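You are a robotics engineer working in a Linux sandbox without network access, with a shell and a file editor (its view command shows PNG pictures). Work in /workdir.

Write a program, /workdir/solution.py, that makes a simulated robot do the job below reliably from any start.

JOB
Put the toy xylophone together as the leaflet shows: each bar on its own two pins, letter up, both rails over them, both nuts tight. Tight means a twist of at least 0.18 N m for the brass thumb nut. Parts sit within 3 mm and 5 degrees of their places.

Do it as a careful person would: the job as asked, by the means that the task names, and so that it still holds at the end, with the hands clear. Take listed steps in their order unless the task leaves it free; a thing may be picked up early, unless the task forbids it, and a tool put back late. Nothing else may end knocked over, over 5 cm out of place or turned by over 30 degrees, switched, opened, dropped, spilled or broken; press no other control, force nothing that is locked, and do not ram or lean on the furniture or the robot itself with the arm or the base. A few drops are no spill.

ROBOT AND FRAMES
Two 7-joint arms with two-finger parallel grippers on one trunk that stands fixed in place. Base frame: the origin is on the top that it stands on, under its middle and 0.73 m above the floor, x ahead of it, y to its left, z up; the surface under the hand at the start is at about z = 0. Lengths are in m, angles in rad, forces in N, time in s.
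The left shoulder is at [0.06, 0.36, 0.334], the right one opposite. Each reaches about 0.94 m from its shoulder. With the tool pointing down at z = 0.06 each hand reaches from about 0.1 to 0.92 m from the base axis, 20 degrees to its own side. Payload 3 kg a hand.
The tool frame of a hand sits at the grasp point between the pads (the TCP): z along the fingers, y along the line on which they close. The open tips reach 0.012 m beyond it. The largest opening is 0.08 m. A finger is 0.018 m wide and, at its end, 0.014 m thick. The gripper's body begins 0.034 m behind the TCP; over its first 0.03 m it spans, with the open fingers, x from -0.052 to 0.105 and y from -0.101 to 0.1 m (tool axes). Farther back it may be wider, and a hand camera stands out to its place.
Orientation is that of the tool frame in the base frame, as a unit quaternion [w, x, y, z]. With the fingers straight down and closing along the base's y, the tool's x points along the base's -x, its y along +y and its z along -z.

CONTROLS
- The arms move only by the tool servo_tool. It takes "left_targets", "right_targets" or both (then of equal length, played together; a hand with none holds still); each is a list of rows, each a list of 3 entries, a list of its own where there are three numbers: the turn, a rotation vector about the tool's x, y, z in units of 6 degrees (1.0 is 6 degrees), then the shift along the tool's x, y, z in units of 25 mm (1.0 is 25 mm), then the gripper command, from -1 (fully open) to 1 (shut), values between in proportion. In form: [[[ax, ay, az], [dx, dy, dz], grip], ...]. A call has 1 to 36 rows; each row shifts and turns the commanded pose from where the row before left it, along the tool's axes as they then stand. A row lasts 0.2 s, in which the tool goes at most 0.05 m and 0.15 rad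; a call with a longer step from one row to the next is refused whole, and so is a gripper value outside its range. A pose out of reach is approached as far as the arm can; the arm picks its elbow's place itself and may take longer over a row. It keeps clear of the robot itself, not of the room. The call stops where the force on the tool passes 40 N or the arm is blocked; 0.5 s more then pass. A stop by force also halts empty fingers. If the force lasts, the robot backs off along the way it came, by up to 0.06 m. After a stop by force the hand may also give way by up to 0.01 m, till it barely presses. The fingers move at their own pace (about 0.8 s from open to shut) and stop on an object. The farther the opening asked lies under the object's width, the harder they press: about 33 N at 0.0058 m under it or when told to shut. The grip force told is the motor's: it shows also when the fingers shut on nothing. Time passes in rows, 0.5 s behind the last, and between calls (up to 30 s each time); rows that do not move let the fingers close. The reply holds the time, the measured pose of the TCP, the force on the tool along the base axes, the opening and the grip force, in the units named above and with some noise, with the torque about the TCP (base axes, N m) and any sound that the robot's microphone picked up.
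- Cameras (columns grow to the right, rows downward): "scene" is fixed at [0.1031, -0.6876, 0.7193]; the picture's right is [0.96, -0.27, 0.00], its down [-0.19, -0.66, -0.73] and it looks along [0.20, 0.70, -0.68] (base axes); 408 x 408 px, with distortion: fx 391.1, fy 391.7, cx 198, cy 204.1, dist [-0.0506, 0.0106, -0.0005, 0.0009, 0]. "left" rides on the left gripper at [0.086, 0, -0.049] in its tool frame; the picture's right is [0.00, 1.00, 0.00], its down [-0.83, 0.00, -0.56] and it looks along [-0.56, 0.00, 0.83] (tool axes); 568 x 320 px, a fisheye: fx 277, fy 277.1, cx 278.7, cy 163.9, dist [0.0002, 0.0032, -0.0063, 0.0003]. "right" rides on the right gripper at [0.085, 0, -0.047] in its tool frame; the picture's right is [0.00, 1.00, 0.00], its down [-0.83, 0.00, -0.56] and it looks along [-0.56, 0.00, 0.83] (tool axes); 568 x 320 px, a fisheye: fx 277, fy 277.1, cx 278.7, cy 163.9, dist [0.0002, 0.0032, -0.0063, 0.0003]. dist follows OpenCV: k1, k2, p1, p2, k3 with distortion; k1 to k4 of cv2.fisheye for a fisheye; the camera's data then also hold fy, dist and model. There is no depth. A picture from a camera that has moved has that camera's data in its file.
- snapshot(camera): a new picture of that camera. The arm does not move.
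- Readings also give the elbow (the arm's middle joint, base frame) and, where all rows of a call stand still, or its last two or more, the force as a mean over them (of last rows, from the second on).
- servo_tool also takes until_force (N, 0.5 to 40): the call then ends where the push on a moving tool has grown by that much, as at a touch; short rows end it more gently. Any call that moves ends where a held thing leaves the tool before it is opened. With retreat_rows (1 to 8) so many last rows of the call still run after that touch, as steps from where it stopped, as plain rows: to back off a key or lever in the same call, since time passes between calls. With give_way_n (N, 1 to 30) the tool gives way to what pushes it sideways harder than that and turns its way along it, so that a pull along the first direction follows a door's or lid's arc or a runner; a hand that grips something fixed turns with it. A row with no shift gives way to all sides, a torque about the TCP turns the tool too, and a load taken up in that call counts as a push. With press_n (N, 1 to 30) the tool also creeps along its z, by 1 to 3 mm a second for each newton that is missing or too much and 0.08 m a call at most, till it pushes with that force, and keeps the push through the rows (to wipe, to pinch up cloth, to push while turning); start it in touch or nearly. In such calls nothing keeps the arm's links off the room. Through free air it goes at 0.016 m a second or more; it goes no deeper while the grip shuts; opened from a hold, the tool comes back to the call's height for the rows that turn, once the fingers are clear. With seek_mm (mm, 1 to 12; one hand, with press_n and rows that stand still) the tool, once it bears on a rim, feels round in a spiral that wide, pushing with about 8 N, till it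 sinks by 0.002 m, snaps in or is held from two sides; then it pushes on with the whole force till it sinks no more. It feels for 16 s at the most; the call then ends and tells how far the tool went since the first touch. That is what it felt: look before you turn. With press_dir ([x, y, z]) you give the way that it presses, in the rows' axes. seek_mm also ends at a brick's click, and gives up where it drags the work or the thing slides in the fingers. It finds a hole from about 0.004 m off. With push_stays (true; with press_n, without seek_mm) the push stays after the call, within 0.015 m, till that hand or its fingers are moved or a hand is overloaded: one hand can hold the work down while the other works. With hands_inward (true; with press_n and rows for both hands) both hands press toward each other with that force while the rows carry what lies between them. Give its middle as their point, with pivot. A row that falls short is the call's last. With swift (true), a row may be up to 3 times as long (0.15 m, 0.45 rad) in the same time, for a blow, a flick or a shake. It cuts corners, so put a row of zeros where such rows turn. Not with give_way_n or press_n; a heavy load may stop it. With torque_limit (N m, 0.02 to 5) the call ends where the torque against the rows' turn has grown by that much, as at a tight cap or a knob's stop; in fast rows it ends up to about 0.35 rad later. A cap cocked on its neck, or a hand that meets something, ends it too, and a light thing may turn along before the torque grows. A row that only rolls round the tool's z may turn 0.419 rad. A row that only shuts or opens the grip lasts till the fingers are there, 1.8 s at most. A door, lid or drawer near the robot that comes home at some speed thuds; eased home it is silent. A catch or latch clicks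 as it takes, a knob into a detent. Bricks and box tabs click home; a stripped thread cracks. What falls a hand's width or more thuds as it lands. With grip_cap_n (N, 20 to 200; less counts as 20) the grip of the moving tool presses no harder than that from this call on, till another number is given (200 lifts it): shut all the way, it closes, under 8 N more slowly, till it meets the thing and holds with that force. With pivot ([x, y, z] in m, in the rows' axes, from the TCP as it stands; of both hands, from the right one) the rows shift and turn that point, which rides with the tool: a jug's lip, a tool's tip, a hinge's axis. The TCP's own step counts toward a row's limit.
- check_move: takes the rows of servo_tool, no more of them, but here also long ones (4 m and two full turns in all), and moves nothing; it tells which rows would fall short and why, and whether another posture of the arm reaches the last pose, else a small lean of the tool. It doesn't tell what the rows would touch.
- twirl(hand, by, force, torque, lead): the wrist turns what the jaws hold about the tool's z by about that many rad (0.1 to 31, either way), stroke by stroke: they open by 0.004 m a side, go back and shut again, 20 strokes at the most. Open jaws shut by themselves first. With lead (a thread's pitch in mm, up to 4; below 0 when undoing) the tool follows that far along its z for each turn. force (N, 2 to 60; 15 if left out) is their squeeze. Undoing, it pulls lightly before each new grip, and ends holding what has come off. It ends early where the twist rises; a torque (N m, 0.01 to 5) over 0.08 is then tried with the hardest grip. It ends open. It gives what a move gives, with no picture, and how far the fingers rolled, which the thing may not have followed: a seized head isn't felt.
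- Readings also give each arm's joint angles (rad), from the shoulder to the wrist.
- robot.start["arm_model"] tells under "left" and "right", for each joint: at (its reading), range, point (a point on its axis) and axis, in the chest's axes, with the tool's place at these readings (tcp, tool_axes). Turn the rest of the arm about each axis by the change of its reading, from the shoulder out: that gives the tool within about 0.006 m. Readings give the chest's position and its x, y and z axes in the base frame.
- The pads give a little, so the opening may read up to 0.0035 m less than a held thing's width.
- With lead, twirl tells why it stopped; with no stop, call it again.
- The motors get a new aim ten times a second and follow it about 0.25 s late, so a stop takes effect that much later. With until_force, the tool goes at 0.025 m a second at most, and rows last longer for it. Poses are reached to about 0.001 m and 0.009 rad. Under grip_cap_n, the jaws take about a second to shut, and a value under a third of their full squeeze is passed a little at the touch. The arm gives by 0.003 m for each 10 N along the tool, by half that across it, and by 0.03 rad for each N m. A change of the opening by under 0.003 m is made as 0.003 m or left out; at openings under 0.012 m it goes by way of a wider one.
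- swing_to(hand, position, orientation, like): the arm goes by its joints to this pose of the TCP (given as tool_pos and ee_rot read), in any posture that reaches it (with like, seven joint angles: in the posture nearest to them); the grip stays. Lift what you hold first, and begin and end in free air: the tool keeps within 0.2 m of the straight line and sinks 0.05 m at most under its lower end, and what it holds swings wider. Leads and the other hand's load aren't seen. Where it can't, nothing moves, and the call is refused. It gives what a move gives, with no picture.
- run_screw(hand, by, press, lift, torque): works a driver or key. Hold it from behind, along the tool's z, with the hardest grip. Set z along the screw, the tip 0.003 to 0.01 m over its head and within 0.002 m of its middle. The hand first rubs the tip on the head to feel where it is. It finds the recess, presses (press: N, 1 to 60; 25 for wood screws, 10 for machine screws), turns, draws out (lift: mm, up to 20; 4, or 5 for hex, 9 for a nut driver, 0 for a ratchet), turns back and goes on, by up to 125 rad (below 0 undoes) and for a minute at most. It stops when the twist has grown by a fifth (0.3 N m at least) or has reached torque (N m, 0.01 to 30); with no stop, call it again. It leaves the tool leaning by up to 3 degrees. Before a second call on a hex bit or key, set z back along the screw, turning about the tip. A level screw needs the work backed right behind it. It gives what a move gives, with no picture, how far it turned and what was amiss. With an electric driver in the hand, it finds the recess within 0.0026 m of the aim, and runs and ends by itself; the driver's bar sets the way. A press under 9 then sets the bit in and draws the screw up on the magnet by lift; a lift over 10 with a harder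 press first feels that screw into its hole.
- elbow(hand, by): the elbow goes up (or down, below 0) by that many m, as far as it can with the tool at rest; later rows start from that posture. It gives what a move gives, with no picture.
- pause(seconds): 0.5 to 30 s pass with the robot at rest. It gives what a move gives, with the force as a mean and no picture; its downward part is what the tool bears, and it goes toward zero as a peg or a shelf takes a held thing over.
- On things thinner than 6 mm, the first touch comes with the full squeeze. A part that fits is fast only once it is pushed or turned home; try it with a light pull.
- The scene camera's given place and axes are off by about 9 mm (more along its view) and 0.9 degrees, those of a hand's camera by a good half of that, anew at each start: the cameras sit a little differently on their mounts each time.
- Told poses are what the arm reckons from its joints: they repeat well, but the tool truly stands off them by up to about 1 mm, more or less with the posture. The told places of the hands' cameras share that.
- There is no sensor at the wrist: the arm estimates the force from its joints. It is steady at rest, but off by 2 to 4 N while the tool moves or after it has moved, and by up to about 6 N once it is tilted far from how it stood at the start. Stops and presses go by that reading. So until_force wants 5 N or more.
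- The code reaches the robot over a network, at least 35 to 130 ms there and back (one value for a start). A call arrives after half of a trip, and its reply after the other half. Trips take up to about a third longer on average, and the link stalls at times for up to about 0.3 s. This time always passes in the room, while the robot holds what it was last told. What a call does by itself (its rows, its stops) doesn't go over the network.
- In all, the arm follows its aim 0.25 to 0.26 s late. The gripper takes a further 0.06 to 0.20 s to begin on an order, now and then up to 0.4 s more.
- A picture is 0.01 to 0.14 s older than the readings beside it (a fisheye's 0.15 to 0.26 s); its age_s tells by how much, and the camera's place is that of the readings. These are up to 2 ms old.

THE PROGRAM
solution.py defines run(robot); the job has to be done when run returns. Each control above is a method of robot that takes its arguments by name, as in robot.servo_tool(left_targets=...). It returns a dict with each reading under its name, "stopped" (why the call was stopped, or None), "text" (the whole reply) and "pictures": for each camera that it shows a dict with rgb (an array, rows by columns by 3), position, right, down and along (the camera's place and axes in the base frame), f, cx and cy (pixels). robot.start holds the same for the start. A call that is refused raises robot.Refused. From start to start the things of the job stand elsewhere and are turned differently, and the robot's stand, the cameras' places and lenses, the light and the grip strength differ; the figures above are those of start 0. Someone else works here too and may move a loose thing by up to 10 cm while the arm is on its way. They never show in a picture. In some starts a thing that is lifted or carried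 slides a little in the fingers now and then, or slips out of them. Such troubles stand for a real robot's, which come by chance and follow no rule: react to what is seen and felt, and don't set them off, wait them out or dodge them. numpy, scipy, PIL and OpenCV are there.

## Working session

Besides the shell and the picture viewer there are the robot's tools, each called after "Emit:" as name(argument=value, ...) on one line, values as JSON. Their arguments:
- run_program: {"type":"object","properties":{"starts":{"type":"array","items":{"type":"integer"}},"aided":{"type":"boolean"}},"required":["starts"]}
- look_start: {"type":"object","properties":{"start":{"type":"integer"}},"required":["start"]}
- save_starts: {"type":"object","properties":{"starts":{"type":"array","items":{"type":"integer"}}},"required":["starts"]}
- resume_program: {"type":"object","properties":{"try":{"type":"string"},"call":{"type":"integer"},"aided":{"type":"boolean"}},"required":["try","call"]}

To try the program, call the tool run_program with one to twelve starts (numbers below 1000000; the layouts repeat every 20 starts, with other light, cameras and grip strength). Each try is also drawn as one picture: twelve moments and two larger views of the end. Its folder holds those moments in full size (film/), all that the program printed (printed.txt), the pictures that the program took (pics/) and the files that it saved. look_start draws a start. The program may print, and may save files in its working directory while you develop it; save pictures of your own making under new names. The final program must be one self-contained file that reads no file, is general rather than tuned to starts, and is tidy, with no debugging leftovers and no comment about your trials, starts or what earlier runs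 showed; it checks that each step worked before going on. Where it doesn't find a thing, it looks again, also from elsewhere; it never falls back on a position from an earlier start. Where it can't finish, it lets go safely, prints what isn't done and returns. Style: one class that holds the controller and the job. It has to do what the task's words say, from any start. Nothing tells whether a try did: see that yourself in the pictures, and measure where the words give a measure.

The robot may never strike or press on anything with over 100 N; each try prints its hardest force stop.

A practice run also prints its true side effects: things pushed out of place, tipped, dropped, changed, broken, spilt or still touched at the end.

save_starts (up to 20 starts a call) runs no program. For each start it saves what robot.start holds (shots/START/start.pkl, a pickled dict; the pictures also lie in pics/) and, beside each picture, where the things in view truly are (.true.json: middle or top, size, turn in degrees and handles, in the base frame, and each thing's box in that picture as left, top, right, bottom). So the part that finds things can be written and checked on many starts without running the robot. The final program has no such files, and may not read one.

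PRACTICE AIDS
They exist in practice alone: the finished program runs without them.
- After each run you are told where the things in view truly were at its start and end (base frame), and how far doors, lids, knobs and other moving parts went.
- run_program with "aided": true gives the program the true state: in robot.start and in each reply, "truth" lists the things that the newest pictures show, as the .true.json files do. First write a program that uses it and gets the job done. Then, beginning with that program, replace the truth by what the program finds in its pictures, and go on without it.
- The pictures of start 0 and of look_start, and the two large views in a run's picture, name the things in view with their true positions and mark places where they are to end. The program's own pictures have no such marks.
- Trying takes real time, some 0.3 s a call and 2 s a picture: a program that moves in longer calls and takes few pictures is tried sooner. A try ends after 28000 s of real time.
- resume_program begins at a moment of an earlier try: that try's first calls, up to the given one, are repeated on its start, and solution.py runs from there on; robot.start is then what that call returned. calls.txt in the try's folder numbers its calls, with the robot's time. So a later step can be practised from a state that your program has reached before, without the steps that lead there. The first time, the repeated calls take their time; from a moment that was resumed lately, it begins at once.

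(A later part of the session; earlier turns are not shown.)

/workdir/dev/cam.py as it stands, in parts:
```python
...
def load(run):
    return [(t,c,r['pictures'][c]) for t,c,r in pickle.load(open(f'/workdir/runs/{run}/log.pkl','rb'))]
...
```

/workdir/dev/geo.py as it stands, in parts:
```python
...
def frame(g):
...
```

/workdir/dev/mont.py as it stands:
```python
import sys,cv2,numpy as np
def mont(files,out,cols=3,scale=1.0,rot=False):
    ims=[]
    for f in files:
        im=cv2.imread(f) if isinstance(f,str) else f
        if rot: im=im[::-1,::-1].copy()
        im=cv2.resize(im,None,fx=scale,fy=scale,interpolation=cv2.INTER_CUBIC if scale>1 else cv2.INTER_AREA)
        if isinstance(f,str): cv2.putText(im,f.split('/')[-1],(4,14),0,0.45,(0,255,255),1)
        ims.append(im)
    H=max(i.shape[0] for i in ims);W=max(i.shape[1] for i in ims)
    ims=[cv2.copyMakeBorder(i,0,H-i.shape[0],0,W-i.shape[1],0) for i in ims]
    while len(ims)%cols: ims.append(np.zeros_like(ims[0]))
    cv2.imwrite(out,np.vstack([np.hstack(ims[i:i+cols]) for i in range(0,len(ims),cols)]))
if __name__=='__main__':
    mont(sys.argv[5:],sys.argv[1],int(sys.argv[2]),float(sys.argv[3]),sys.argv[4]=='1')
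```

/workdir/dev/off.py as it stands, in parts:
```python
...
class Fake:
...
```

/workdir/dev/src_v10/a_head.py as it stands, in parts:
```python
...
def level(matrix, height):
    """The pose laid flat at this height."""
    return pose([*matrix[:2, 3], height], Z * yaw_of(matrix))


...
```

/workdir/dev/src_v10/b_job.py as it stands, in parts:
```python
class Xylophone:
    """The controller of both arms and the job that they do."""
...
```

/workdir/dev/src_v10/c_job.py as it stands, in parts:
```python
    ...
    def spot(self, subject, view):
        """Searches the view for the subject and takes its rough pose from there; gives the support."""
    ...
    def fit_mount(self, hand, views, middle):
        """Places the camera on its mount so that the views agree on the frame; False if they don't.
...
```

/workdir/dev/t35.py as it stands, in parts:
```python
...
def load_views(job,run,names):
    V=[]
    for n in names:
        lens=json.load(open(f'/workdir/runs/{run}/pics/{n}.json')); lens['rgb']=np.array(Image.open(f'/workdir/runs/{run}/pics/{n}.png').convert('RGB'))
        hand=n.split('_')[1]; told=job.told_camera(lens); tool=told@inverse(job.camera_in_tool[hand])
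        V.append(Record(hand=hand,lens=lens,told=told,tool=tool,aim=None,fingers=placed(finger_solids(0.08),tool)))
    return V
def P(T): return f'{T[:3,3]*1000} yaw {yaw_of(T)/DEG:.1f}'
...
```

```bash
cd /workdir/dev; cat src/b_job.py; sed -n 270,325p src/c_job.py
```

```text
class Xylophone:
    """The controller of both arms and the job that they do."""

    def __init__(self, robot):
        self.robot, self.now = robot, dict(robot.start)
        self.chance, self.refused, self.fell_short = np.random.default_rng(0), [], []
        chest = pose(self.now["chest position"])
        chest[:3, :3] = np.transpose(self.now["chest axes"])
        self.arms = {hand: make_arm(self.now["arm_model"][hand], chest) for hand in SIDES}
        self.jaws = {hand: -1.0 for hand in SIDES}
        self.load = {hand: None for hand in SIDES}
        self.mount = {hand: np.eye(4) for hand in SIDES}
        self.camera_in_tool = {hand: inverse(self.tool(hand)) @ self.told_camera(self.now["pictures"][hand])
                               for hand in SIDES}
        self.frame, self.leaflet = make_frame(), make_leaflet()
        self.bars = [make_bar(*bar) for bar in BARS]
        self.rails, self.nuts = ([make(side) for side in (-1, 1)] for make in (make_rail, make_nut))
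        self.parts = self.bars + self.rails + self.nuts

    # ------------------------------------------------------------ moving

    def tool(self, hand):
        w, *vector = self.now[hand + "_ee_rot"]
        return pose(self.now[hand + "_tool_pos"], Rotation.from_quat([*vector, w]).as_rotvec())

    def posture(self, hand):
        return np.array(self.now[hand + "_joint angles"], float)

    def call(self, control, **arguments):
        """Runs a control and keeps its readings; True if nothing stopped it."""
        reply = getattr(self.robot, control)(**arguments)
        self.now.update(reply)
        return not reply["stopped"]

    def slide(self, hand, goal, step=0.02, **feel):
        """Moves the tool straight to the goal; True if it got there."""
        start = self.tool(hand)
        way = inverse(start) @ goal
        shift, turn = way[:3, 3], turn_of(way)
        count = int(max(np.linalg.norm(shift) / step, np.linalg.norm(turn) / 0.1)) + 1
        rows = [[list(turn / count / (6 * DEG)),
                 list(shift @ pose(turn=turn * k / count)[:3, :3] / count / 0.025), self.jaws[hand]]
                for k in range(count)]
        for first in range(0, count, 36):
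            if not self.call("servo_tool", **{hand + "_targets": rows[first:first + 36]}, **feel):
                return False
        miss = inverse(goal) @ self.tool(hand)
        return np.linalg.norm(miss[:3, 3]) < 4 * MM and angle_of(miss) < 2 * DEG

    def roll(self, hand, angle, step, **feel):
        """Rolls the tool about its own z, clockwise for a thing below it."""
        count = int(np.ceil(abs(angle) / step - 1e-6))
        rows = [[[0, 0, angle / count / (6 * DEG)], [0, 0, 0], self.jaws[hand]]] * count
        return self.call("servo_tool", **{hand + "_targets": rows}, **feel)

    def room_to_roll(self, hand):
        arm = self.arms[hand]
        return abs(arm.limits[int(arm.axes[6] @ arm.tool[:3, 2] > 0), 6] - self.posture(hand)[6])

    def set_jaws(self, hand, opening, squeeze=200):
        self.jaws[hand] = float(np.clip(1 - opening / 0.04, -1, 1))
        self.call("servo_tool", **{hand + "_targets": [[[0, 0, 0], [0, 0, 0], self.jaws[hand]]]}, grip_cap_n=squeeze)

    def above(self, hand, tool, by):
        """The pose so much higher; near the shoulder, where the arm can't fold that far, also farther out."""
        out = (tool[:3, 3] - self.arms[hand].points[0]) * [1, 1, 0]
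        return pose(Z * by + unit(out) * max(0, 0.24 - np.linalg.norm(out))) @ tool

    def rise(self, hand):
        """Lifts the tool, and with it the lowest end of its load, clear of the toy."""
        tool, part = self.tool(hand), self.load[hand]
        lacking = HOVER - tool[2, 3]
        if part:
            lacking = max(lacking, CLEAR + 0.01 - lowest_point(placed(part.solids[:1], tool @ part.in_hand)))
        if lacking > 5 * MM:
            high = self.above(hand, tool, lacking)
            if not np.allclose(high, raised(tool, lacking)):
                self.slide(hand, raised(tool, lacking / 2), step=0.012)
            self.slide(hand, high, step=0.012)

    def gaps(self, hand, postures, floor):
        """Each posture's gaps to the room, its gaps to the robot itself, and its kinematics."""
        arm, other, part = self.arms[hand], self.other(hand), self.load[hand]
        load = NO_LOAD
        if part:
            along = np.linspace(-1, 1, 9)[:, None] * part.solids[0].half[0] * X
            load = np.c_[carry(part.in_hand, along), np.full(9, 0.013)]
        chain = forward(arm, postures)
        middles, radii = balls(*chain, load)
        rest, rest_radii = balls(*forward(self.arms[other], self.posture(other)[None]))
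        room = [(middles[..., 2] - radii).min(1) - floor, ball_gaps(middles, radii, rest, rest_radii) - 0.06,
                *self.side_gaps(middles, radii)]
        far = middles[:, FOREARM], radii[FOREARM]
        column = arm.points[0] - np.linspace(0.05, 0.3, 6)[:, None] * Z
        mast = np.linspace(0.02, 0.4, 9)[:, None] * Z
        bulge = 0.045 * np.maximum(0, -np.sin(postures[:, 4]))      # the forearm's, toward the shoulder
        own = [ball_gaps(*far, column[None], 0.085), ball_gaps(*far, mast[None], 0.01),
               ball_gaps(*far, middles[:, SHOULDER], radii[SHOULDER]) - bulge]
        return np.array(room), np.array(own), chain

    def side_gaps(self, middles, radii):
        """The gaps to the leaflet, to the window sill behind it and to what stands beside the mat."""
        edge, half = (pose([0.45, 0, 0]), 0.3) if self.leaflet.pose is None else (self.leaflet.pose, 0.225)
        x, y, z = np.moveaxis(carry(inverse(edge), middles), -1, 0)
        blocks = ([z * np.sin(LEAN) - x * np.cos(LEAN), np.abs(y) - half, z - 0.265],
                  [0.16 - x, z - 0.3], [0.58 - np.abs(y), z - 0.125])
        return [corner_gaps(beyond, radii) for beyond in blocks]

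    def risk(self, hand, postures, floor=CLEAR):
        """A cost that grows toward the room, the robot, the joints' ends and refused postures; and the hits."""
        room, own, chain = self.gaps(hand, postures, floor)
        limits = self.arms[hand].limits
        cost = (2 * np.logaddexp(0, (BERTHS - room) / (0.006 + BERTHS / 4)).sum(0)
                + 1.4 * np.logaddexp(0, -own / 0.012).sum(0)
                + 2 * np.exp(-np.minimum(postures - limits[0], limits[1] - postures) / 0.12).sum(1))
        for refused in self.refused:
            cost += 2 * np.exp(-(distance(postures - refused) / 0.4) ** 2)
        return cost, (room[:-1].min(0) < 0) | (own.min(0) < 0), chain

    @staticmethod
    def other(hand):
        return "right" if hand == "left" else "left"

    def choices(self, hand, goals, depth, dislike):
        """Postures, best first, from which the tool can go down by depth to one of the goals."""
        arm, found = self.arms[hand], []
        for index in np.argsort(dislike):
            if found and dislike[index] > max(found[0].cost - 1, min(dislike)):
                break
            seeds = self.chance.uniform(*arm.limits, (600, 7))
            seeds[:100] = self.posture(hand) + self.chance.normal(0, 0.4, (100, 7)) * [1, 1, 1, 1, 1, 1, 5]
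            high, good = solve(arm, self.above(hand, goals[index], depth) if depth else goals[index], seeds)
            low, reached = solve(arm, goals[index], high)
            cost = (0.4 if self.load[hand] else 0.15) * distance(high - self.posture(hand))
            cost += dislike[index] + 0.3 * distance(low - high)
            if not depth:       # views agree best when taken from like postures
                cost += 0.5 * np.linalg.norm((high - self.posture(hand))[:, :6], axis=1)
            for postures, floor in ((high, CLEAR), (low, -1)):
                risk, hits, chain = self.risk(hand, postures, floor)
                cost += risk + 0.02 / (np.linalg.svd(jacobian(*chain), compute_uv=False)[:, -1] + 0.01)
                good &= reached & ~hits
            found += [Record(cost=c, posture=q, index=index) for c, q in zip(cost[good], high[good])]
            found.sort(key=lambda choice: choice.cost)
        return found

    def route(self, hand, end, shake):
        """Postures that lead clear of everything to the end, with a load kept low and level; or None."""
        start, limits, loaded = self.posture(hand), self.arms[hand].limits, bool(self.load[hand])
        legs = int(distance(end - start) / (0.45 if loaded else 0.9) + shake) + 1
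        each = 8 if loaded else 6
        shares = np.arange(each * legs + 1) / each
        blend = np.clip(1 - np.abs(shares[:, None] - np.arange(legs + 1)), 0, 1)

        def with_ends(flat):
            return np.vstack([start, flat.reshape(-1, 7), end])

        def cost_and_slope(flat):
            stops = with_ends(flat)
            probes = (blend @ stops)[:, None] + np.vstack([np.zeros(7), 1e-5 * np.eye(7)])
            cost, _, (tools, _, _) = self.risk(hand, probes.reshape(-1, 7))
            if loaded:
                cost += 8 * (1 + tools[:, 2, 2]) + ((tools[:, 2, 3] - HOVER) / 0.04) ** 2
            cost, steps = cost.reshape(-1, 8) / each, np.diff(stops, axis=0)
            slope = blend.T @ (cost[:, 1:] - cost[:, :1]) / 1e-5
            pull = 2 * steps * JOINT_WEIGHTS ** 2
            return cost[:, 0].sum() + np.sum(pull * steps), (slope[1:-1] - 2 * np.diff(pull, axis=0)).ravel()

        flat = (np.linspace(start, end, legs + 1)[1:-1] + self.chance.normal(0, 0.3 * shake, 7)).ravel()
        if legs > 1:
            flat = minimize(cost_and_slope, flat, jac=True, method="L-BFGS-B", options={"maxiter": 80},
                            bounds=np.tile(limits.T + [0.08, -0.08], (legs - 1, 1))).x
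        room = self.gaps(hand, blend @ with_ends(flat), CLEAR)[0]
        clear = np.all(room.min(1) > np.c_[room[:, [0, -1]], BERTHS / 2].min(1) - 2 * MM)
        return with_ends(flat)[1:] if clear else None

    def swing(self, hand, posture, splits=2):
        """Goes by the joints to the posture, in shorter swings if a long one is refused."""
        tool = forward(self.arms[hand], posture[None])[0][0]
        x, y, z, w = Rotation.from_matrix(tool[:3, :3]).as_quat()
        try:
            return self.call("swing_to", hand=hand, position=list(tool[:3, 3]), orientation=[w, x, y, z],
                             like=list(posture))
        except self.robot.Refused:
            self.refused.append(posture)
            halves = (self.posture(hand) + posture) / 2, posture
            return splits > 0 and all(self.swing(hand, half, splits - 1) for half in halves)

    def go(self, hand, posture, tries):
        stops = self.route(hand, posture, min(tries, 2))
        return stops is not None and all(self.swing(hand, stop) for stop in stops)

    def travel(self, hand, goals, depth=0.0, dislike=None):
        """Takes the tool through free air to the best goal, or depth above it; gives its index, or None."""
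        self.rise(hand)
        self.refused = self.fell_short[-6:]
        for tries in range(7):
            if self.load[hand] and not self.holds(hand):
                self.let_go(hand)
                break
            choices = self.choices(hand, goals, depth, dislike or [0] * len(goals))[:3 * tries + 1]
            if not choices:
                break
            if self.go(hand, choices[-1].posture, tries):
                return choices[-1].index
        return None

    def park(self, hand):
        """Takes an arm out of the other one's way; False if it found no way there."""
        self.rise(hand)
        self.refused = []
        return distance(self.posture(hand) - REST) < 0.3 or any(self.go(hand, REST, tries) for tries in range(7))

    def holds(self, hand):
        part = self.load[hand]
        return bool(part) and 5 * MM < self.now[hand + "_opening"] < part.width + 3 * MM

    # ------------------------------------------------------------ seeing

    @staticmethod
    def told_camera(lens):
        axes = np.stack([lens["right"], lens["down"], lens["along"]], 1)
        return pose(lens["position"], turn_of(axes))

    def snap(self, hand, aim=None):
        self.call("pause", seconds=0.5)
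        lens = self.robot.snapshot(camera=hand)["pictures"][hand]
        return Record(hand=hand, lens=lens, told=self.told_camera(lens), tool=self.tool(hand), aim=aim,
                      fingers=placed(finger_solids(self.now[hand + "_opening"]), self.tool(hand)))

    def camera(self, view):
        return view.told @ self.mount[view.hand]

    def project(self, view, points):
        return pixels(view.lens, carry(inverse(self.camera(view)), points))

    def viewpoint(self, hand, spot, yaw, height, lean=20 * DEG):
        """The tool's pose from which its camera, this high above the spot, looks at it."""
        tool = pose(turn=Z * yaw) @ pose(turn=Y * lean) @ DOWNWARD
        camera = tool @ self.camera_in_tool[hand]
        sight = camera[:3, 2] - 0.08 * camera[:3, 1]
        tool[:3, 3] = spot + sight * height / sight[2] - camera[:3, 3]
        return tool

    def look(self, hand, spot, height, yaws=(0, 90, 180, -90), lean=20 * DEG):
        """A view of the spot from above, or None if the hand can't get there."""
        ways = list(product(yaws, (0, -15, 15, 30), (0, 0.06)))
        goals = [self.viewpoint(hand, spot, yaw * DEG, height + up, lean + more * DEG) for yaw, more, up in ways]
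        index = self.travel(hand, goals, dislike=[abs(more) / 15 + up / 0.04 for _, more, up in ways])
        return None if index is None else self.snap(hand, spot)

    def others(self, subject):
        """The solids of all that is known to stand or lie on the table, but for the subject's."""
        lying = [other for other in (self.frame, *self.parts) if other.pose is not None and not other.done
                 and not any(other is this for this in (subject, *self.load.values()))]
        solids = [MAST_FOOT] + [s for other in lying for s in placed(other.solids, other.pose) if s.kind != "mouth"]
        return solids + ([] if self.leaflet.pose is None else placed([self.leaflet.sheet], self.leaflet.pose))

    def surroundings(self, subject, view):
        """The solids that may hide the subject in the view or stand behind it."""
        solids, part = view.fingers + self.others(subject), self.load[view.hand]
        if part and part is not subject:
            solids += placed([s for s in part.solids if s.kind != "mouth"], view.tool @ part.in_hand)
        return solids

    def edges(self, subject, view, reach):
        """Points of the subject's outline that the view should show, and the edges found near them."""
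        shapes = placed(subject.solids[:1] if shows_no_holes(subject) else subject.solids, subject.pose)
        eye = self.camera(view)[:3, 3]
        pieces = [outline(shape, eye) for shape in shapes]
        owner = np.repeat(np.arange(len(shapes)), [len(piece[0]) for piece in pieces])
        points, tangents, normals = (np.vstack(column) for column in zip(*pieces))
        spots = self.project(view, points)
        keep = in_picture(view.lens, spots)
        if keep.sum() < 5:
            return None
        owner, points, tangents, normals, spots = (a[keep] for a in (owner, points, tangents, normals, spots))
        solids, own = shapes + self.surroundings(subject, view), (owner, np.arange(len(owner)))
        stuffs, seen = np.array([s.stuff for s in solids]), True
        for shift in (-0.7 * MM, 0.7 * MM):
            entries = ray_entries(eye, points + shift * normals, solids)
            entries[own] = np.inf
            seen &= entries.min(0) > 0.995
        behind = np.where(np.isfinite(entries.min(0)), stuffs[entries.argmin(0)],
                          "mat" if subject is self.frame else "")
        seen &= behind != stuffs[owner]
        across = unit(self.project(view, points + 1e-4 * tangents) - spots)[:, ::-1] * [1, -1]
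        across *= np.sign(np.sum(across * (self.project(view, points + 1e-4 * normals) - spots), 1))[:, None]
        pairs = list(zip(stuffs[owner], behind))
        table = {pair: contrast(*pair) for pair in set(pairs)}
        offsets, strength = find_edges(view.lens, spots, across, np.array([table[p] for p in pairs]), reach)
        rates = np.stack([np.sum((self.project(view, points + 1e-5 * axis) - spots) * across, 1)
                          for axis in np.eye(3)], 1) / 1e-5
        trust = np.array([s.trust for s in shapes])[owner]
        return Record(points=points[seen], rates=rates[seen], offsets=offsets[seen], spots=spots[seen],
                      strength=strength[seen], trust=trust[seen])

    def fit(self, subject, views, slack, reaches, calibrate=False):
        """Moves the subject, and the camera on its mount if asked, till its outline lies on the edges.

        slack is how far it may be off: mm along and degrees about its axes. Gives the share of the
        outline that has an edge on it in the end: of the edges that fix its x or its y, whichever is less.
        """
        give = np.r_[np.array(slack) * np.repeat([MM, DEG], 3),
                     np.array([4, 4, 8, 8, 8, 8]) * (1e-3 if calibrate else 1e-9)]
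        moved, hand = np.zeros(12), views[0].hand
        for reach in reaches:
            found = [(view, self.edges(subject, view, reach)) for view in views]
            found = [(view, edges) for view, edges in found if edges]
            if sum(len(edges.points) for _, edges in found) < 15:
                return 0.0
            rates = np.vstack([np.hstack([self.twist_rates(subject.pose, edges),
                                          -self.twist_rates(self.camera(view), edges)])
                               for view, edges in found]) * give
            offsets, strength, trust = (np.concatenate([getattr(edges, name) for _, edges in found])
                                        for name in ("offsets", "strength", "trust"))
            step = np.zeros(12)
            for width in (1.0, 0.5, 0.25):
                weights = strength * trust / (1 + ((offsets - rates @ step) / (width * reach)) ** 2) / reach ** 2
                step = np.linalg.solve(rates.T @ (weights[:, None] * rates) + np.eye(12),
                                       rates.T @ (weights * offsets) - moved)
            moved += step
            subject.pose = subject.pose @ pose(*np.split((step * give)[:6], 2))
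            if calibrate:
                self.mount[hand] = self.mount[hand] @ pose(*np.split((step * give)[6:], 2))
        matched = (strength > 0) / (1 + ((offsets - rates @ step) / 2.5) ** 2)
        telling = trust[:, None] * unit(rates[:, :2] / give[:2])[:, give[:2] >= MM] ** 4
        return float(np.min(matched @ telling / (telling.sum(0) + 1)))

    @staticmethod
    def twist_rates(body, edges):
        """How the edges' offsets change as a body shifts along and turns about its own axes."""
        rates = edges.rates @ body[:3, :3]
        return np.hstack([rates, np.cross(carry(inverse(body), edges.points), rates)])

    def shows(self, subject, view, points):
        """How much the view looks like the subject at each point, from -0.4 up; 0 where it can't tell."""
        spots, eye = self.project(view, points), self.camera(view)[:3, 3]
        seen = in_picture(view.lens, spots)
        for shape in self.surroundings(subject, view):
            if shape.kind != "rod" and (shape.stuff in subject.looks or shape.pose[2, 3] > CLEAR):
                seen[seen] = np.isinf(ray_entries(eye, points[seen], grown([shape], 2 * MM))[0])
        columns, rows = np.moveaxis(np.round(spots).astype(int) * seen[..., None], -1, 0)
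        shown = likeness(view.lens["rgb"].astype(float), subject.looks) - 0.4
        if subject.kind == "rail":      # the floor and the robot are as pale, but broader
            broad = ndimage.minimum_filter(ndimage.uniform_filter(shown, 5), 33) > 0
            shown[ndimage.maximum_filter(broad, 41) & (shown > 0)] = 0
        return shown[rows, columns] * seen

    def map_of(self, subject, view):
        """Points all over the table at the subject's height, and how much they look like it."""
        points = grid(np.arange(0.0, 0.68, GRAIN), np.arange(-0.62, 0.66, GRAIN), subject.height)[:, :, 0]
        steep = unit(self.camera(view)[:3, 3] - points)[..., 2] > 0.42
        return points, (self.shows(subject, view, points) * steep).astype(np.float32)

    def search(self, subject, view, within=0.26):
        """Level poses near the view's aim where it shows the subject's colours and shape, best first."""
        points, shown = self.map_of(subject, view)
        if subject.kind == "nut":       # or any small hidden patch would pass for one
            shown[shown == 0] = -0.4
        first, last = {"frame": (0, 360), "leaflet": (-24, 25), "nut": (0, 1)}.get(subject.kind, (0, 180))
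        yaws = np.arange(first, last, 3) * DEG
        scores = np.array([cv2.filter2D(shown, -1, footprint(subject.solids, yaw),
                                        borderType=cv2.BORDER_CONSTANT) for yaw in yaws])
        best, found = scores.max(0) * (np.linalg.norm(points - view.aim, axis=-1) < within), []
        drop = subject.height if subject is self.frame else subject.solids[0].half[2]
        while len(found) < 8 and best.max() > 0.15:
            at = np.unravel_index(best.argmax(), best.shape)
            yaw = yaws[scores[:, at[0], at[1]].argmax()]
            found.append(Record(score=best[at], pose=pose(points[at] - Z * drop, Z * yaw)))
            best[np.linalg.norm(points - points[at], axis=-1) < 0.014] = 0
        return found

    def hulls(self, part, views):
        """The largest lumps of points near the part's last place that all the views show in its colours."""
        reach = np.arange(-1, 1, 0.02) * (part.solids[0].half[0] + 0.035)
        points = grid(part.pose[0, 3] + reach, part.pose[1, 3] + reach, np.arange(0, CLEAR, 2 * MM))
        inside, votes = np.ones(points.shape[:3], bool), np.zeros(points.shape[:3])
        for view in views:
            shown = self.shows(part, view, points[inside])
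            votes[inside] += shown > 0
            inside[inside] = shown >= 0
        inside &= votes >= 2
        lumps, _ = ndimage.label(ndimage.binary_dilation(inside, iterations=1 if part.kind == "nut" else 3))
        sizes = np.bincount(lumps[inside], minlength=1)
        return [points[inside & (lumps == label)] for label in np.argsort(-sizes)[:3] if sizes[label] >= 50]

    def read_letter(self, bar, views):
        """Turns the bar's pose the way that its letter stands; with none to be seen, that is underneath."""
        face, sign = grid(*[np.arange(10, -10, -0.25) * MM] * 2, 4.5 * MM)[:, :, 0], glyph(bar.letter)
        ways = [bar.pose @ over @ turn for over in (AS_IT_IS, DOWNWARD) for turn in (AS_IT_IS, HALF_TURN)]
        best, bar.pose = 0.55, max(ways, key=tilt_of)
        for way, view in product(ways, views):
            if unit(carry(inverse(way), self.camera(view)[:3, 3]))[2] > 0.3:
                paleness = np.log(colours_at(view.lens, self.project(view, carry(way, face))).min(-1) + 8)
                score = cv2.matchTemplate(paleness, sign, cv2.TM_CCOEFF_NORMED).max()
                if score > best:
                    best, bar.pose = score, way

            index = self.travel(hand, goals, HOVER - goals[0][2, 3], [grip.dislike for grip in grips])
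            if index is not None:
                return hand, grips[index]
        part.misses.append(goals[0])
        return None, None

    def descend(self, hand, part, goal, **feel):
        """Whether the open fingers get near enough to the goal for a grip on the part."""
        self.slide(hand, goal, **feel)
        return np.linalg.norm(self.tool(hand)[:3, 3] - goal[:3, 3]) < (5 if part.kind == "rail" else 3) * MM

    def straddle(self, hand, part, grip):
        """Lowers the open fingers round the part, watching it; False if it has moved or they can't get there."""
        self.set_jaws(hand, grip.width + 14 * MM)
        for gap in (0.035, 0.0):
            view = self.snap(hand)
            if not self.follow(part, view):
                part.misses.append(part.pose @ grip.pose)
                return False
            part.pose = settled(part)
            goal = part.pose @ grip.pose @ pose(-gap * Z)
            there = self.descend(hand, part, goal, **({"step": 0.012} if gap and grip.dislike < 4 else GENTLY))
            if not there and not gap:       # a finger may stand on something beside the part
                self.slide(hand, raised(self.tool(hand), 2 * MM))
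                self.set_jaws(hand, grip.width + 4 * MM)
                there = self.descend(hand, part, goal, **GENTLY)
            if not there:
                part.misses.append(part.pose @ grip.pose)
                self.fell_short.append(self.posture(hand))
                return False
        if self.tool(hand)[2, 3] > goal[2, 3] + 1 * MM:     # the tips bear on something and couldn't close freely
            self.slide(hand, raised(self.tool(hand), 1.5 * MM))
        if part.kind == "bar" and abs(part.pose[2, 2]) > 0.7:
            self.read_letter(part, [view])
            grip.pose = inverse(part.pose) @ goal
        return True

    def way_off_foot(self, hand, part):
        """The shift that takes the part's nearest end clear of the arm's foot, which could catch it."""
        ends = carry(part.pose, np.outer([-1, 1], X) * part.solids[0].half)
        away = min((ends - self.arms[hand].points[0]) * [1, 1, 0], key=np.linalg.norm)
        return unit(away) * max(0, 0.108 - np.linalg.norm(away))

    def pick(self, part):
        """Takes a part from above by its sides; gives the hand that holds it, or None."""
        hand, grip = self.reach_for(part)
        if hand is None:
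            return None
        if self.straddle(hand, part, grip):
            away = self.way_off_foot(hand, part)
            if part.home is None:
                part.home = pose(away) @ level(part.pose, lowest_point(placed(part.solids[:2], part.pose)))
            self.load[hand], part.in_hand, part.width = part, inverse(grip.pose), grip.width
            self.set_jaws(hand, 0)
            if not self.holds(hand):
                part.misses.append(self.tool(hand))
```

```bash
cd /workdir/dev; cat off.py; ls ../shots | wc -l; ls ../shots | head -80 | tr '\n' ' '; ls ../runs/053_start128/pics | head -60 | tr '\n' ' '; echo; ls ../runs/053_start124/pics | grep png | head -40 | tr '\n' ' '; cat ../runs/053_start128/pics/004_left.json; ls ../runs | tail -45 | tr '\n' ' '; nproc
```

```text
import sys,pickle,time,glob; sys.path.insert(0,'/workdir/dev')
import numpy as np
src=''.join(open(f).read() for f in sorted(glob.glob('/workdir/dev/src/[a-d]_*.py')))
exec(compile(src,'sol','exec'))
from mont import mont
np.set_printoptions(precision=2,suppress=True,linewidth=200)
class Fake:
    Refused=RuntimeError
    def __init__(s,start): s.start=start
def old_views(job,L):
    V=[]
    for tag,c,r in L[1:]:
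        job.now.update(r['state']); lens=r['pictures'][c]
        V.append(Record(tag=tag,hand=c,lens=lens,told=job.told_camera(lens),tool=job.tool(c),fingers=placed(finger_solids(0.08),job.tool(c))))
    return V
def draw(job,view,subjects,scale=2,reach=2):
    im=cv2.resize(view.lens['rgb'][...,::-1],None,fx=scale,fy=scale,interpolation=cv2.INTER_CUBIC)
    for s in subjects:
        e=job.edges(s,view,reach)
        if e:
            for u,k,o in zip(e.spots,e.strength,e.offsets):
                cv2.circle(im,tuple(((u+.5)*scale-.5).round().astype(int)),1 if scale>1.6 else 0,(0,255,0) if k>0 and abs(o)<1.2 else (0,0,255),-1)
    return im
def replay(run):
    D=pickle.load(open(f'/workdir/runs/{run}/log.pkl','rb')); job=Xylophone(Fake(D['start'])); job.D=D
    return job
def named(job,name): return [p for p in [job.frame,job.leaflet]+job.bars+job.rails+job.nuts if p.name==name][0]
def setup(job,k,after=True):
    f=job.D['fits'][k]; job.mount=dict(f['mount']); job.frame.pose=f['frame']
    job.frame.solids=make_frame().solids+[s for s in f['solids'] if s.trust<1]
    V=[job.D['views'][i] for i in f['views']]; job.load={h:None for h in SIDES}
    for v in V: v.fingers=placed(finger_solids(v.opening),v.tool)
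    if f['load']: p=named(job,f['load'][0]); p.in_hand=f['load'][1]; job.load[V[0].hand]=p
    s=named(job,f['name']); s.pose=f['after' if after else 'before']
    return s,V,f
def show(run,groups,scale=1.5,cols=2,out='/tmp/a.png'):
    job=replay(run); ims=[]
    for g in groups:
        im=None
        for k in np.atleast_1d(g):
            s,V,f=setup(job,k); v=V[0]
            if im is None: im=cv2.resize(v.lens['rgb'][...,::-1],None,fx=scale,fy=scale,interpolation=cv2.INTER_CUBIC); y=16
            e=job.edges(s,v,2)
            if e:
                for u,kk,o in zip(e.spots,e.strength,e.offsets): cv2.circle(im,tuple(((u+.5)*scale-.5).round().astype(int)),1,(0,255,0) if kk>0 and abs(o)<1.5 else (0,0,255),-1)
            cv2.putText(im,f"#{k} {s.name} {f['support']:.2f}",(4,y),0,0.5,(0,255,255),1); y+=16
        ims.append(im)
    mont(ims,out,cols,1)
22
0 1 10 11 112 116 12 13 14 15 16 17 18 19 2 3 4 5 6 7 8 9 000_left.json 000_left.png 000_right.json 000_right.png 000_scene.json 000_scene.png 003_left.json 003_left.png 008_left.json 008_left.png 012_left.json 012_left.png 016_left.json 016_left.png 020_left.json 020_left.png 024_left.json 024_left.png 028_left.json 028_left.png 036_right.json 036_right.png 040_right.json 040_right.png 043_right.json 043_right.png 048_right.json 048_right.png 052_right.json 052_right.png 056_right.json 056_right.png 064_left.json 064_left.png 069_left.json 069_left.png 074_right.json 074_right.png 085_left.json 085_left.png 088_left.json 088_left.png 094_left.json 094_left.png 1001_left.json 1001_left.png 1006_left.json 1006_left.png 1009_left.json 1009_left.png 1014_left.json 1014_left.png 1017_left.json 1017_left.png 1038_left.json 1038_left.png 104_left.json 104_left.png 1054_left.json 1054_left.png 
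000_left.png 000_right.png 000_scene.png 004_left.png 009_left.png 013_left.png 017_left.png 021_left.png 025_left.png 029_left.png 038_right.png 042_right.png 046_right.png 050_right.png 054_right.png 058_right.png 066_left.png 071_left.png 076_right.png 086_left.png 090_left.png 096_left.png 1005_left.png 1011_right.png 1014_right.png 1017_right.png 1037_right.png 1040_right.png 1046_right.png 1050_right.png 1053_right.png 1056_right.png 1064_right.png 1070_left.png 1075_left.png 110_left.png 113_left.png 116_left.png 1183_left.png 1187_left.png 035_start102 035_start103 035_start104 035_start105 035_start106 035_start107 035_start108 035_start109 036_start101 036_start41 037_start41 038_start41 039_start41 040_start41 041_start41 042_start41 043_start101 044_start101 045_start110 045_start111 045_start112 045_start113 045_start114 045_start115 045_start116 045_start117 045_start118 045_start119 045_start41 048_start116 049_start116 050_start116 051_start116 052_start116 053_start120 053_start121 053_start122 053_start123 053_start124 053_start125 053_start126 053_start127 053_start128 053_start129 053_start132 2cat: ../runs/053_start128/pics/004_left.json: No such file or directory
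```

Emit:
save_starts(starts=[124,128])

```text
shots/124: start.pkl, pics/000_scene.true.json, pics/000_right.true.json, pics/000_left.true.json
shots/128: start.pkl, pics/000_scene.true.json, pics/000_right.true.json, pics/000_left.true.json
```

```bash
cd /workdir/dev; cat t36.py | head -40; python3 -c "
import json; print(json.load(open('/workdir/shots/128/pics/000_scene.true.json')))" | cut -c1-900; ls ../runs/053_start128; ls ../runs/035_start102/pics | wc -l
```

```text
from t35 import *
st=pickle.load(open('/workdir/shots/112/start.pkl','rb'))
job=Xylophone(Fake(st))
V=load_views(job,'045_start112',['004_left','009_left','013_left','017_left','021_left','025_left','029_left'])
V[0].aim=np.array([0.36,0.01,0.02]); job.spot(job.frame,V[0]); F=level(job.frame.pose,0)
for R in [(18,15,12,10,7,5,5,4,3,3),(30,26,22,18,15,12,10,7,5,5,4,3,3),(40,34,28,22,18,15,12,10,7,5,5,4,3,3),(18,18,18,18,18,15,12,10,7,5,5,4,3,3)]:
    job.frame.pose=F; job.mount['left']=np.eye(4); t=time.time()
    print(R,job.fit(job.frame,V[1:7],(8, 8, 0.1, 0.1, 0.1, 3),R, calibrate=True),P(job.frame.pose),job.mount['left'][:3,3]*1000,turn_of(job.mount['left'])/DEG,time.time()-t)
job.mount['left']=np.eye(4)
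for v in V[1:]:
    v.aim=F[:3,3]; job.frame.pose=F; t=time.time(); s=job.spot(job.frame,v); print(round(s,2),P(job.frame.pose),time.time()-t)
{'time_s': 0.0, 'things': [{'name': 'xylophone frame', 'centre': [0.275, 0.001, 0.035], 'size': [0.313, 0.16, 0.069], 'yaw': -93.0, 'tilt': 0, 'foot_top_z': [0.0, 0.069], 'box': [97, 158, 180, 249]}, {'name': 'blue tone bar', 'centre': [0.293, 0.225, 0.021], 'size': [0.024, 0.115, 0.009], 'yaw': -90.0, 'tilt': 0, 'foot_top_z': [0.016, 0.025], 'box': [83, 152, 113, 168]}, {'name': 'red tone bar', 'centre': [0.293, 0.275, 0.021], 'size': [0.024, 0.151, 0.009], 'yaw': -90.0, 'tilt': 0, 'foot_top_z': [0.016, 0.025], 'box': [78, 141, 110, 158]}, {'name': 'pink tone bar', 'centre': [0.293, 0.325, 0.021], 'size': [0.024, 0.101, 0.009], 'yaw': -90.0, 'tilt': 0, 'foot_top_z': [0.016, 0.025], 'box': [75, 137, 94, 150]}, {'name': 'yellow tone bar', 'centre': [0.293, 0.375, 0.021], 'size': [0.024, 0.137, 0.009], 'yaw': -90.0, 'tilt': 0, 'foot_top_z': [0.016, 0.025], 'box': [71, 129, 93, 141]}, {'nam
calls.txt
film
film.png
pics
printed.txt
solution.py
258
```

```bash
cd /workdir/dev; cat > t46.py <<'EOF'
from t35 import *
import sys,re
def names(run):
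    f=[p.split('/')[-1][:-4] for p in glob.glob(f'/workdir/runs/{run}/pics/*.png')]
    return sorted((n for n in f if not n.startswith('000')),key=lambda n:int(n.split('_')[0]))
def start_of(run):
    n=int(run.split('start')[1]); st=pickle.load(open(f'/workdir/shots/{n%20}/start.pkl','rb'))
    return st
def job_of(run):
    job=Xylophone(Fake(start_of(run))); N=names(run); c=f'/tmp/cal_{run}.pkl'
    if os.path.exists(c): job.mount,job.frame.pose=pickle.load(open(c,'rb')); return job,N
    V=load_views(job,run,N[:13]); V[0].aim=np.array([0.36,0.01,0.02]); job.spot(job.frame,V[0])
    for h,W in (('left',V[1:7]),('right',V[7:13])):
        assert all(v.hand==h for v in W),[v.hand for v in V]
        assert job.fit_mount(h,W,level(job.frame.pose,0)[:3,3])
    pickle.dump((job.mount,job.frame.pose),open(c,'wb')); return job,N
def truth(run):
    n=int(run.split('start')[1])%20; T={}
    for f in glob.glob(f'/workdir/shots/{n}/pics/*.true.json'):
        for t in json.load(open(f))['things']:
            if 'tone bar' in t['name']: T[t['name'].split()[0]]=t
    return T
RUNS=sorted(r.split('/')[-1] for p in ('035','045','053') for r in glob.glob(f'/workdir/runs/{p}_start1??'))
if __name__=='__main__':
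    k=int(sys.argv[1])
    for run in RUNS[k::2][::-1]:
        try: job,N=job_of(run); print(run,N[13:17],P(job.frame.pose),flush=True)
        except AssertionError as e: print(run,'fail',e)
EOF
export OMP_NUM_THREADS=1 OPENBLAS_NUM_THREADS=1; time (python3 t46.py 0 > /tmp/o0 & python3 t46.py 1 > /tmp/o1; wait); cat /tmp/o0 /tmp/o1
```

```text
053_start132 ['065_left', '070_left', '075_right', '086_left'] [260.18 -39.22   0.  ] yaw -88.8
053_start128 ['064_left', '069_left', '074_right', '085_left'] [275.24   1.91  -0.  ] yaw -93.3
053_start126 ['065_left', '070_left', '075_right', '086_left'] [356.29  12.65  -0.  ] yaw 100.2
053_start124 ['066_left', '071_left', '076_right', '086_left'] [352.01  26.87  -0.  ] yaw -89.7
053_start122 ['065_left', '070_left', '075_right', '086_left'] [283.22  26.58   0.  ] yaw -90.1
053_start120 ['069_left', '074_left', '079_right', '089_left'] [265.82  20.01   0.  ] yaw 6.2
045_start118 ['064_left', '069_left', '074_right', '085_left'] [288.35  11.58   0.  ] yaw -77.8
045_start116 ['064_left', '069_left', '074_right', '085_left'] [295.01   9.02   0.  ] yaw -170.2
045_start114 ['064_left', '069_left', '074_right', '085_left'] [319.7  -15.78  -0.  ] yaw 96.9
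045_start112 fail 
045_start110 ['066_left', '071_left', '076_right', '087_left'] [356.53   8.29  -0.  ] yaw -90.5
035_start108 ['064_left', '069_left', '074_right', '085_left'] [275.29   1.66   0.  ] yaw -93.5
035_start106 ['065_left', '070_left', '075_right', '086_left'] [355.86  11.96   0.  ] yaw 100.2
035_start104 ['064_left', '069_left', '074_right', '085_left'] [352.58  26.68   0.  ] yaw -89.4
035_start102 ['067_left', '072_left', '077_right', '088_left'] [283.49  27.37   0.  ] yaw -90.0
035_start100 ['065_left', '070_left', '075_right', '086_left'] [265.21  20.62   0.  ] yaw 6.1
053_start129 ['065_left', '070_left', '075_right', '086_left'] [279.9    9.36  -0.  ] yaw -90.6
053_start127 ['070_left', '074_left', '079_right', '089_left'] [273.35  62.4    0.  ] yaw -84.9
053_start125 ['065_left', '070_left', '075_right', '086_left'] [296.32  12.78   0.  ] yaw -93.8
053_start123 ['066_left', '071_left', '076_right', '087_left'] [309.55   7.73  -0.  ] yaw -103.6
053_start121 ['065_left', '070_left', '075_right', '086_left'] [264.14   9.45  -0.  ] yaw -88.2
045_start119 ['065_left', '070_left', '075_right', '086_left'] [283.7    5.44   0.  ] yaw -88.1
045_start117 ['065_left', '070_left', '075_right', '086_left'] [372.43   8.32  -0.  ] yaw 74.8
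045_start115 ['066_left', '071_left', '076_right', '087_left'] [324.3   25.87  -0.  ] yaw 8.4
045_start113 ['064_left', '069_left', '074_right', '085_left'] [353.7   13.76   0.  ] yaw -81.1
045_start111 ['066_left', '071_left', '076_right', '086_left'] [224.43 -41.35   0.  ] yaw 180.0
035_start109 ['065_left', '070_left', '075_right', '086_left'] [279.94   9.26   0.  ] yaw -90.8
035_start107 ['069_left', '074_left', '079_right', '090_left'] [273.16  63.33   0.  ] yaw -84.7
035_start105 ['065_left', '070_left', '075_right', '086_left'] [296.47  12.05   0.  ] yaw -93.7
035_start103 ['068_left', '073_left', '078_right', '089_left'] [307.32   7.55  -0.  ] yaw -103.7
035_start101 ['066_left', '071_left', '076_right', '087_left'] [264.15   9.49  -0.  ] yaw -88.4
real	4m33.874s
user	8m18.440s
sys	0m29.698s
```

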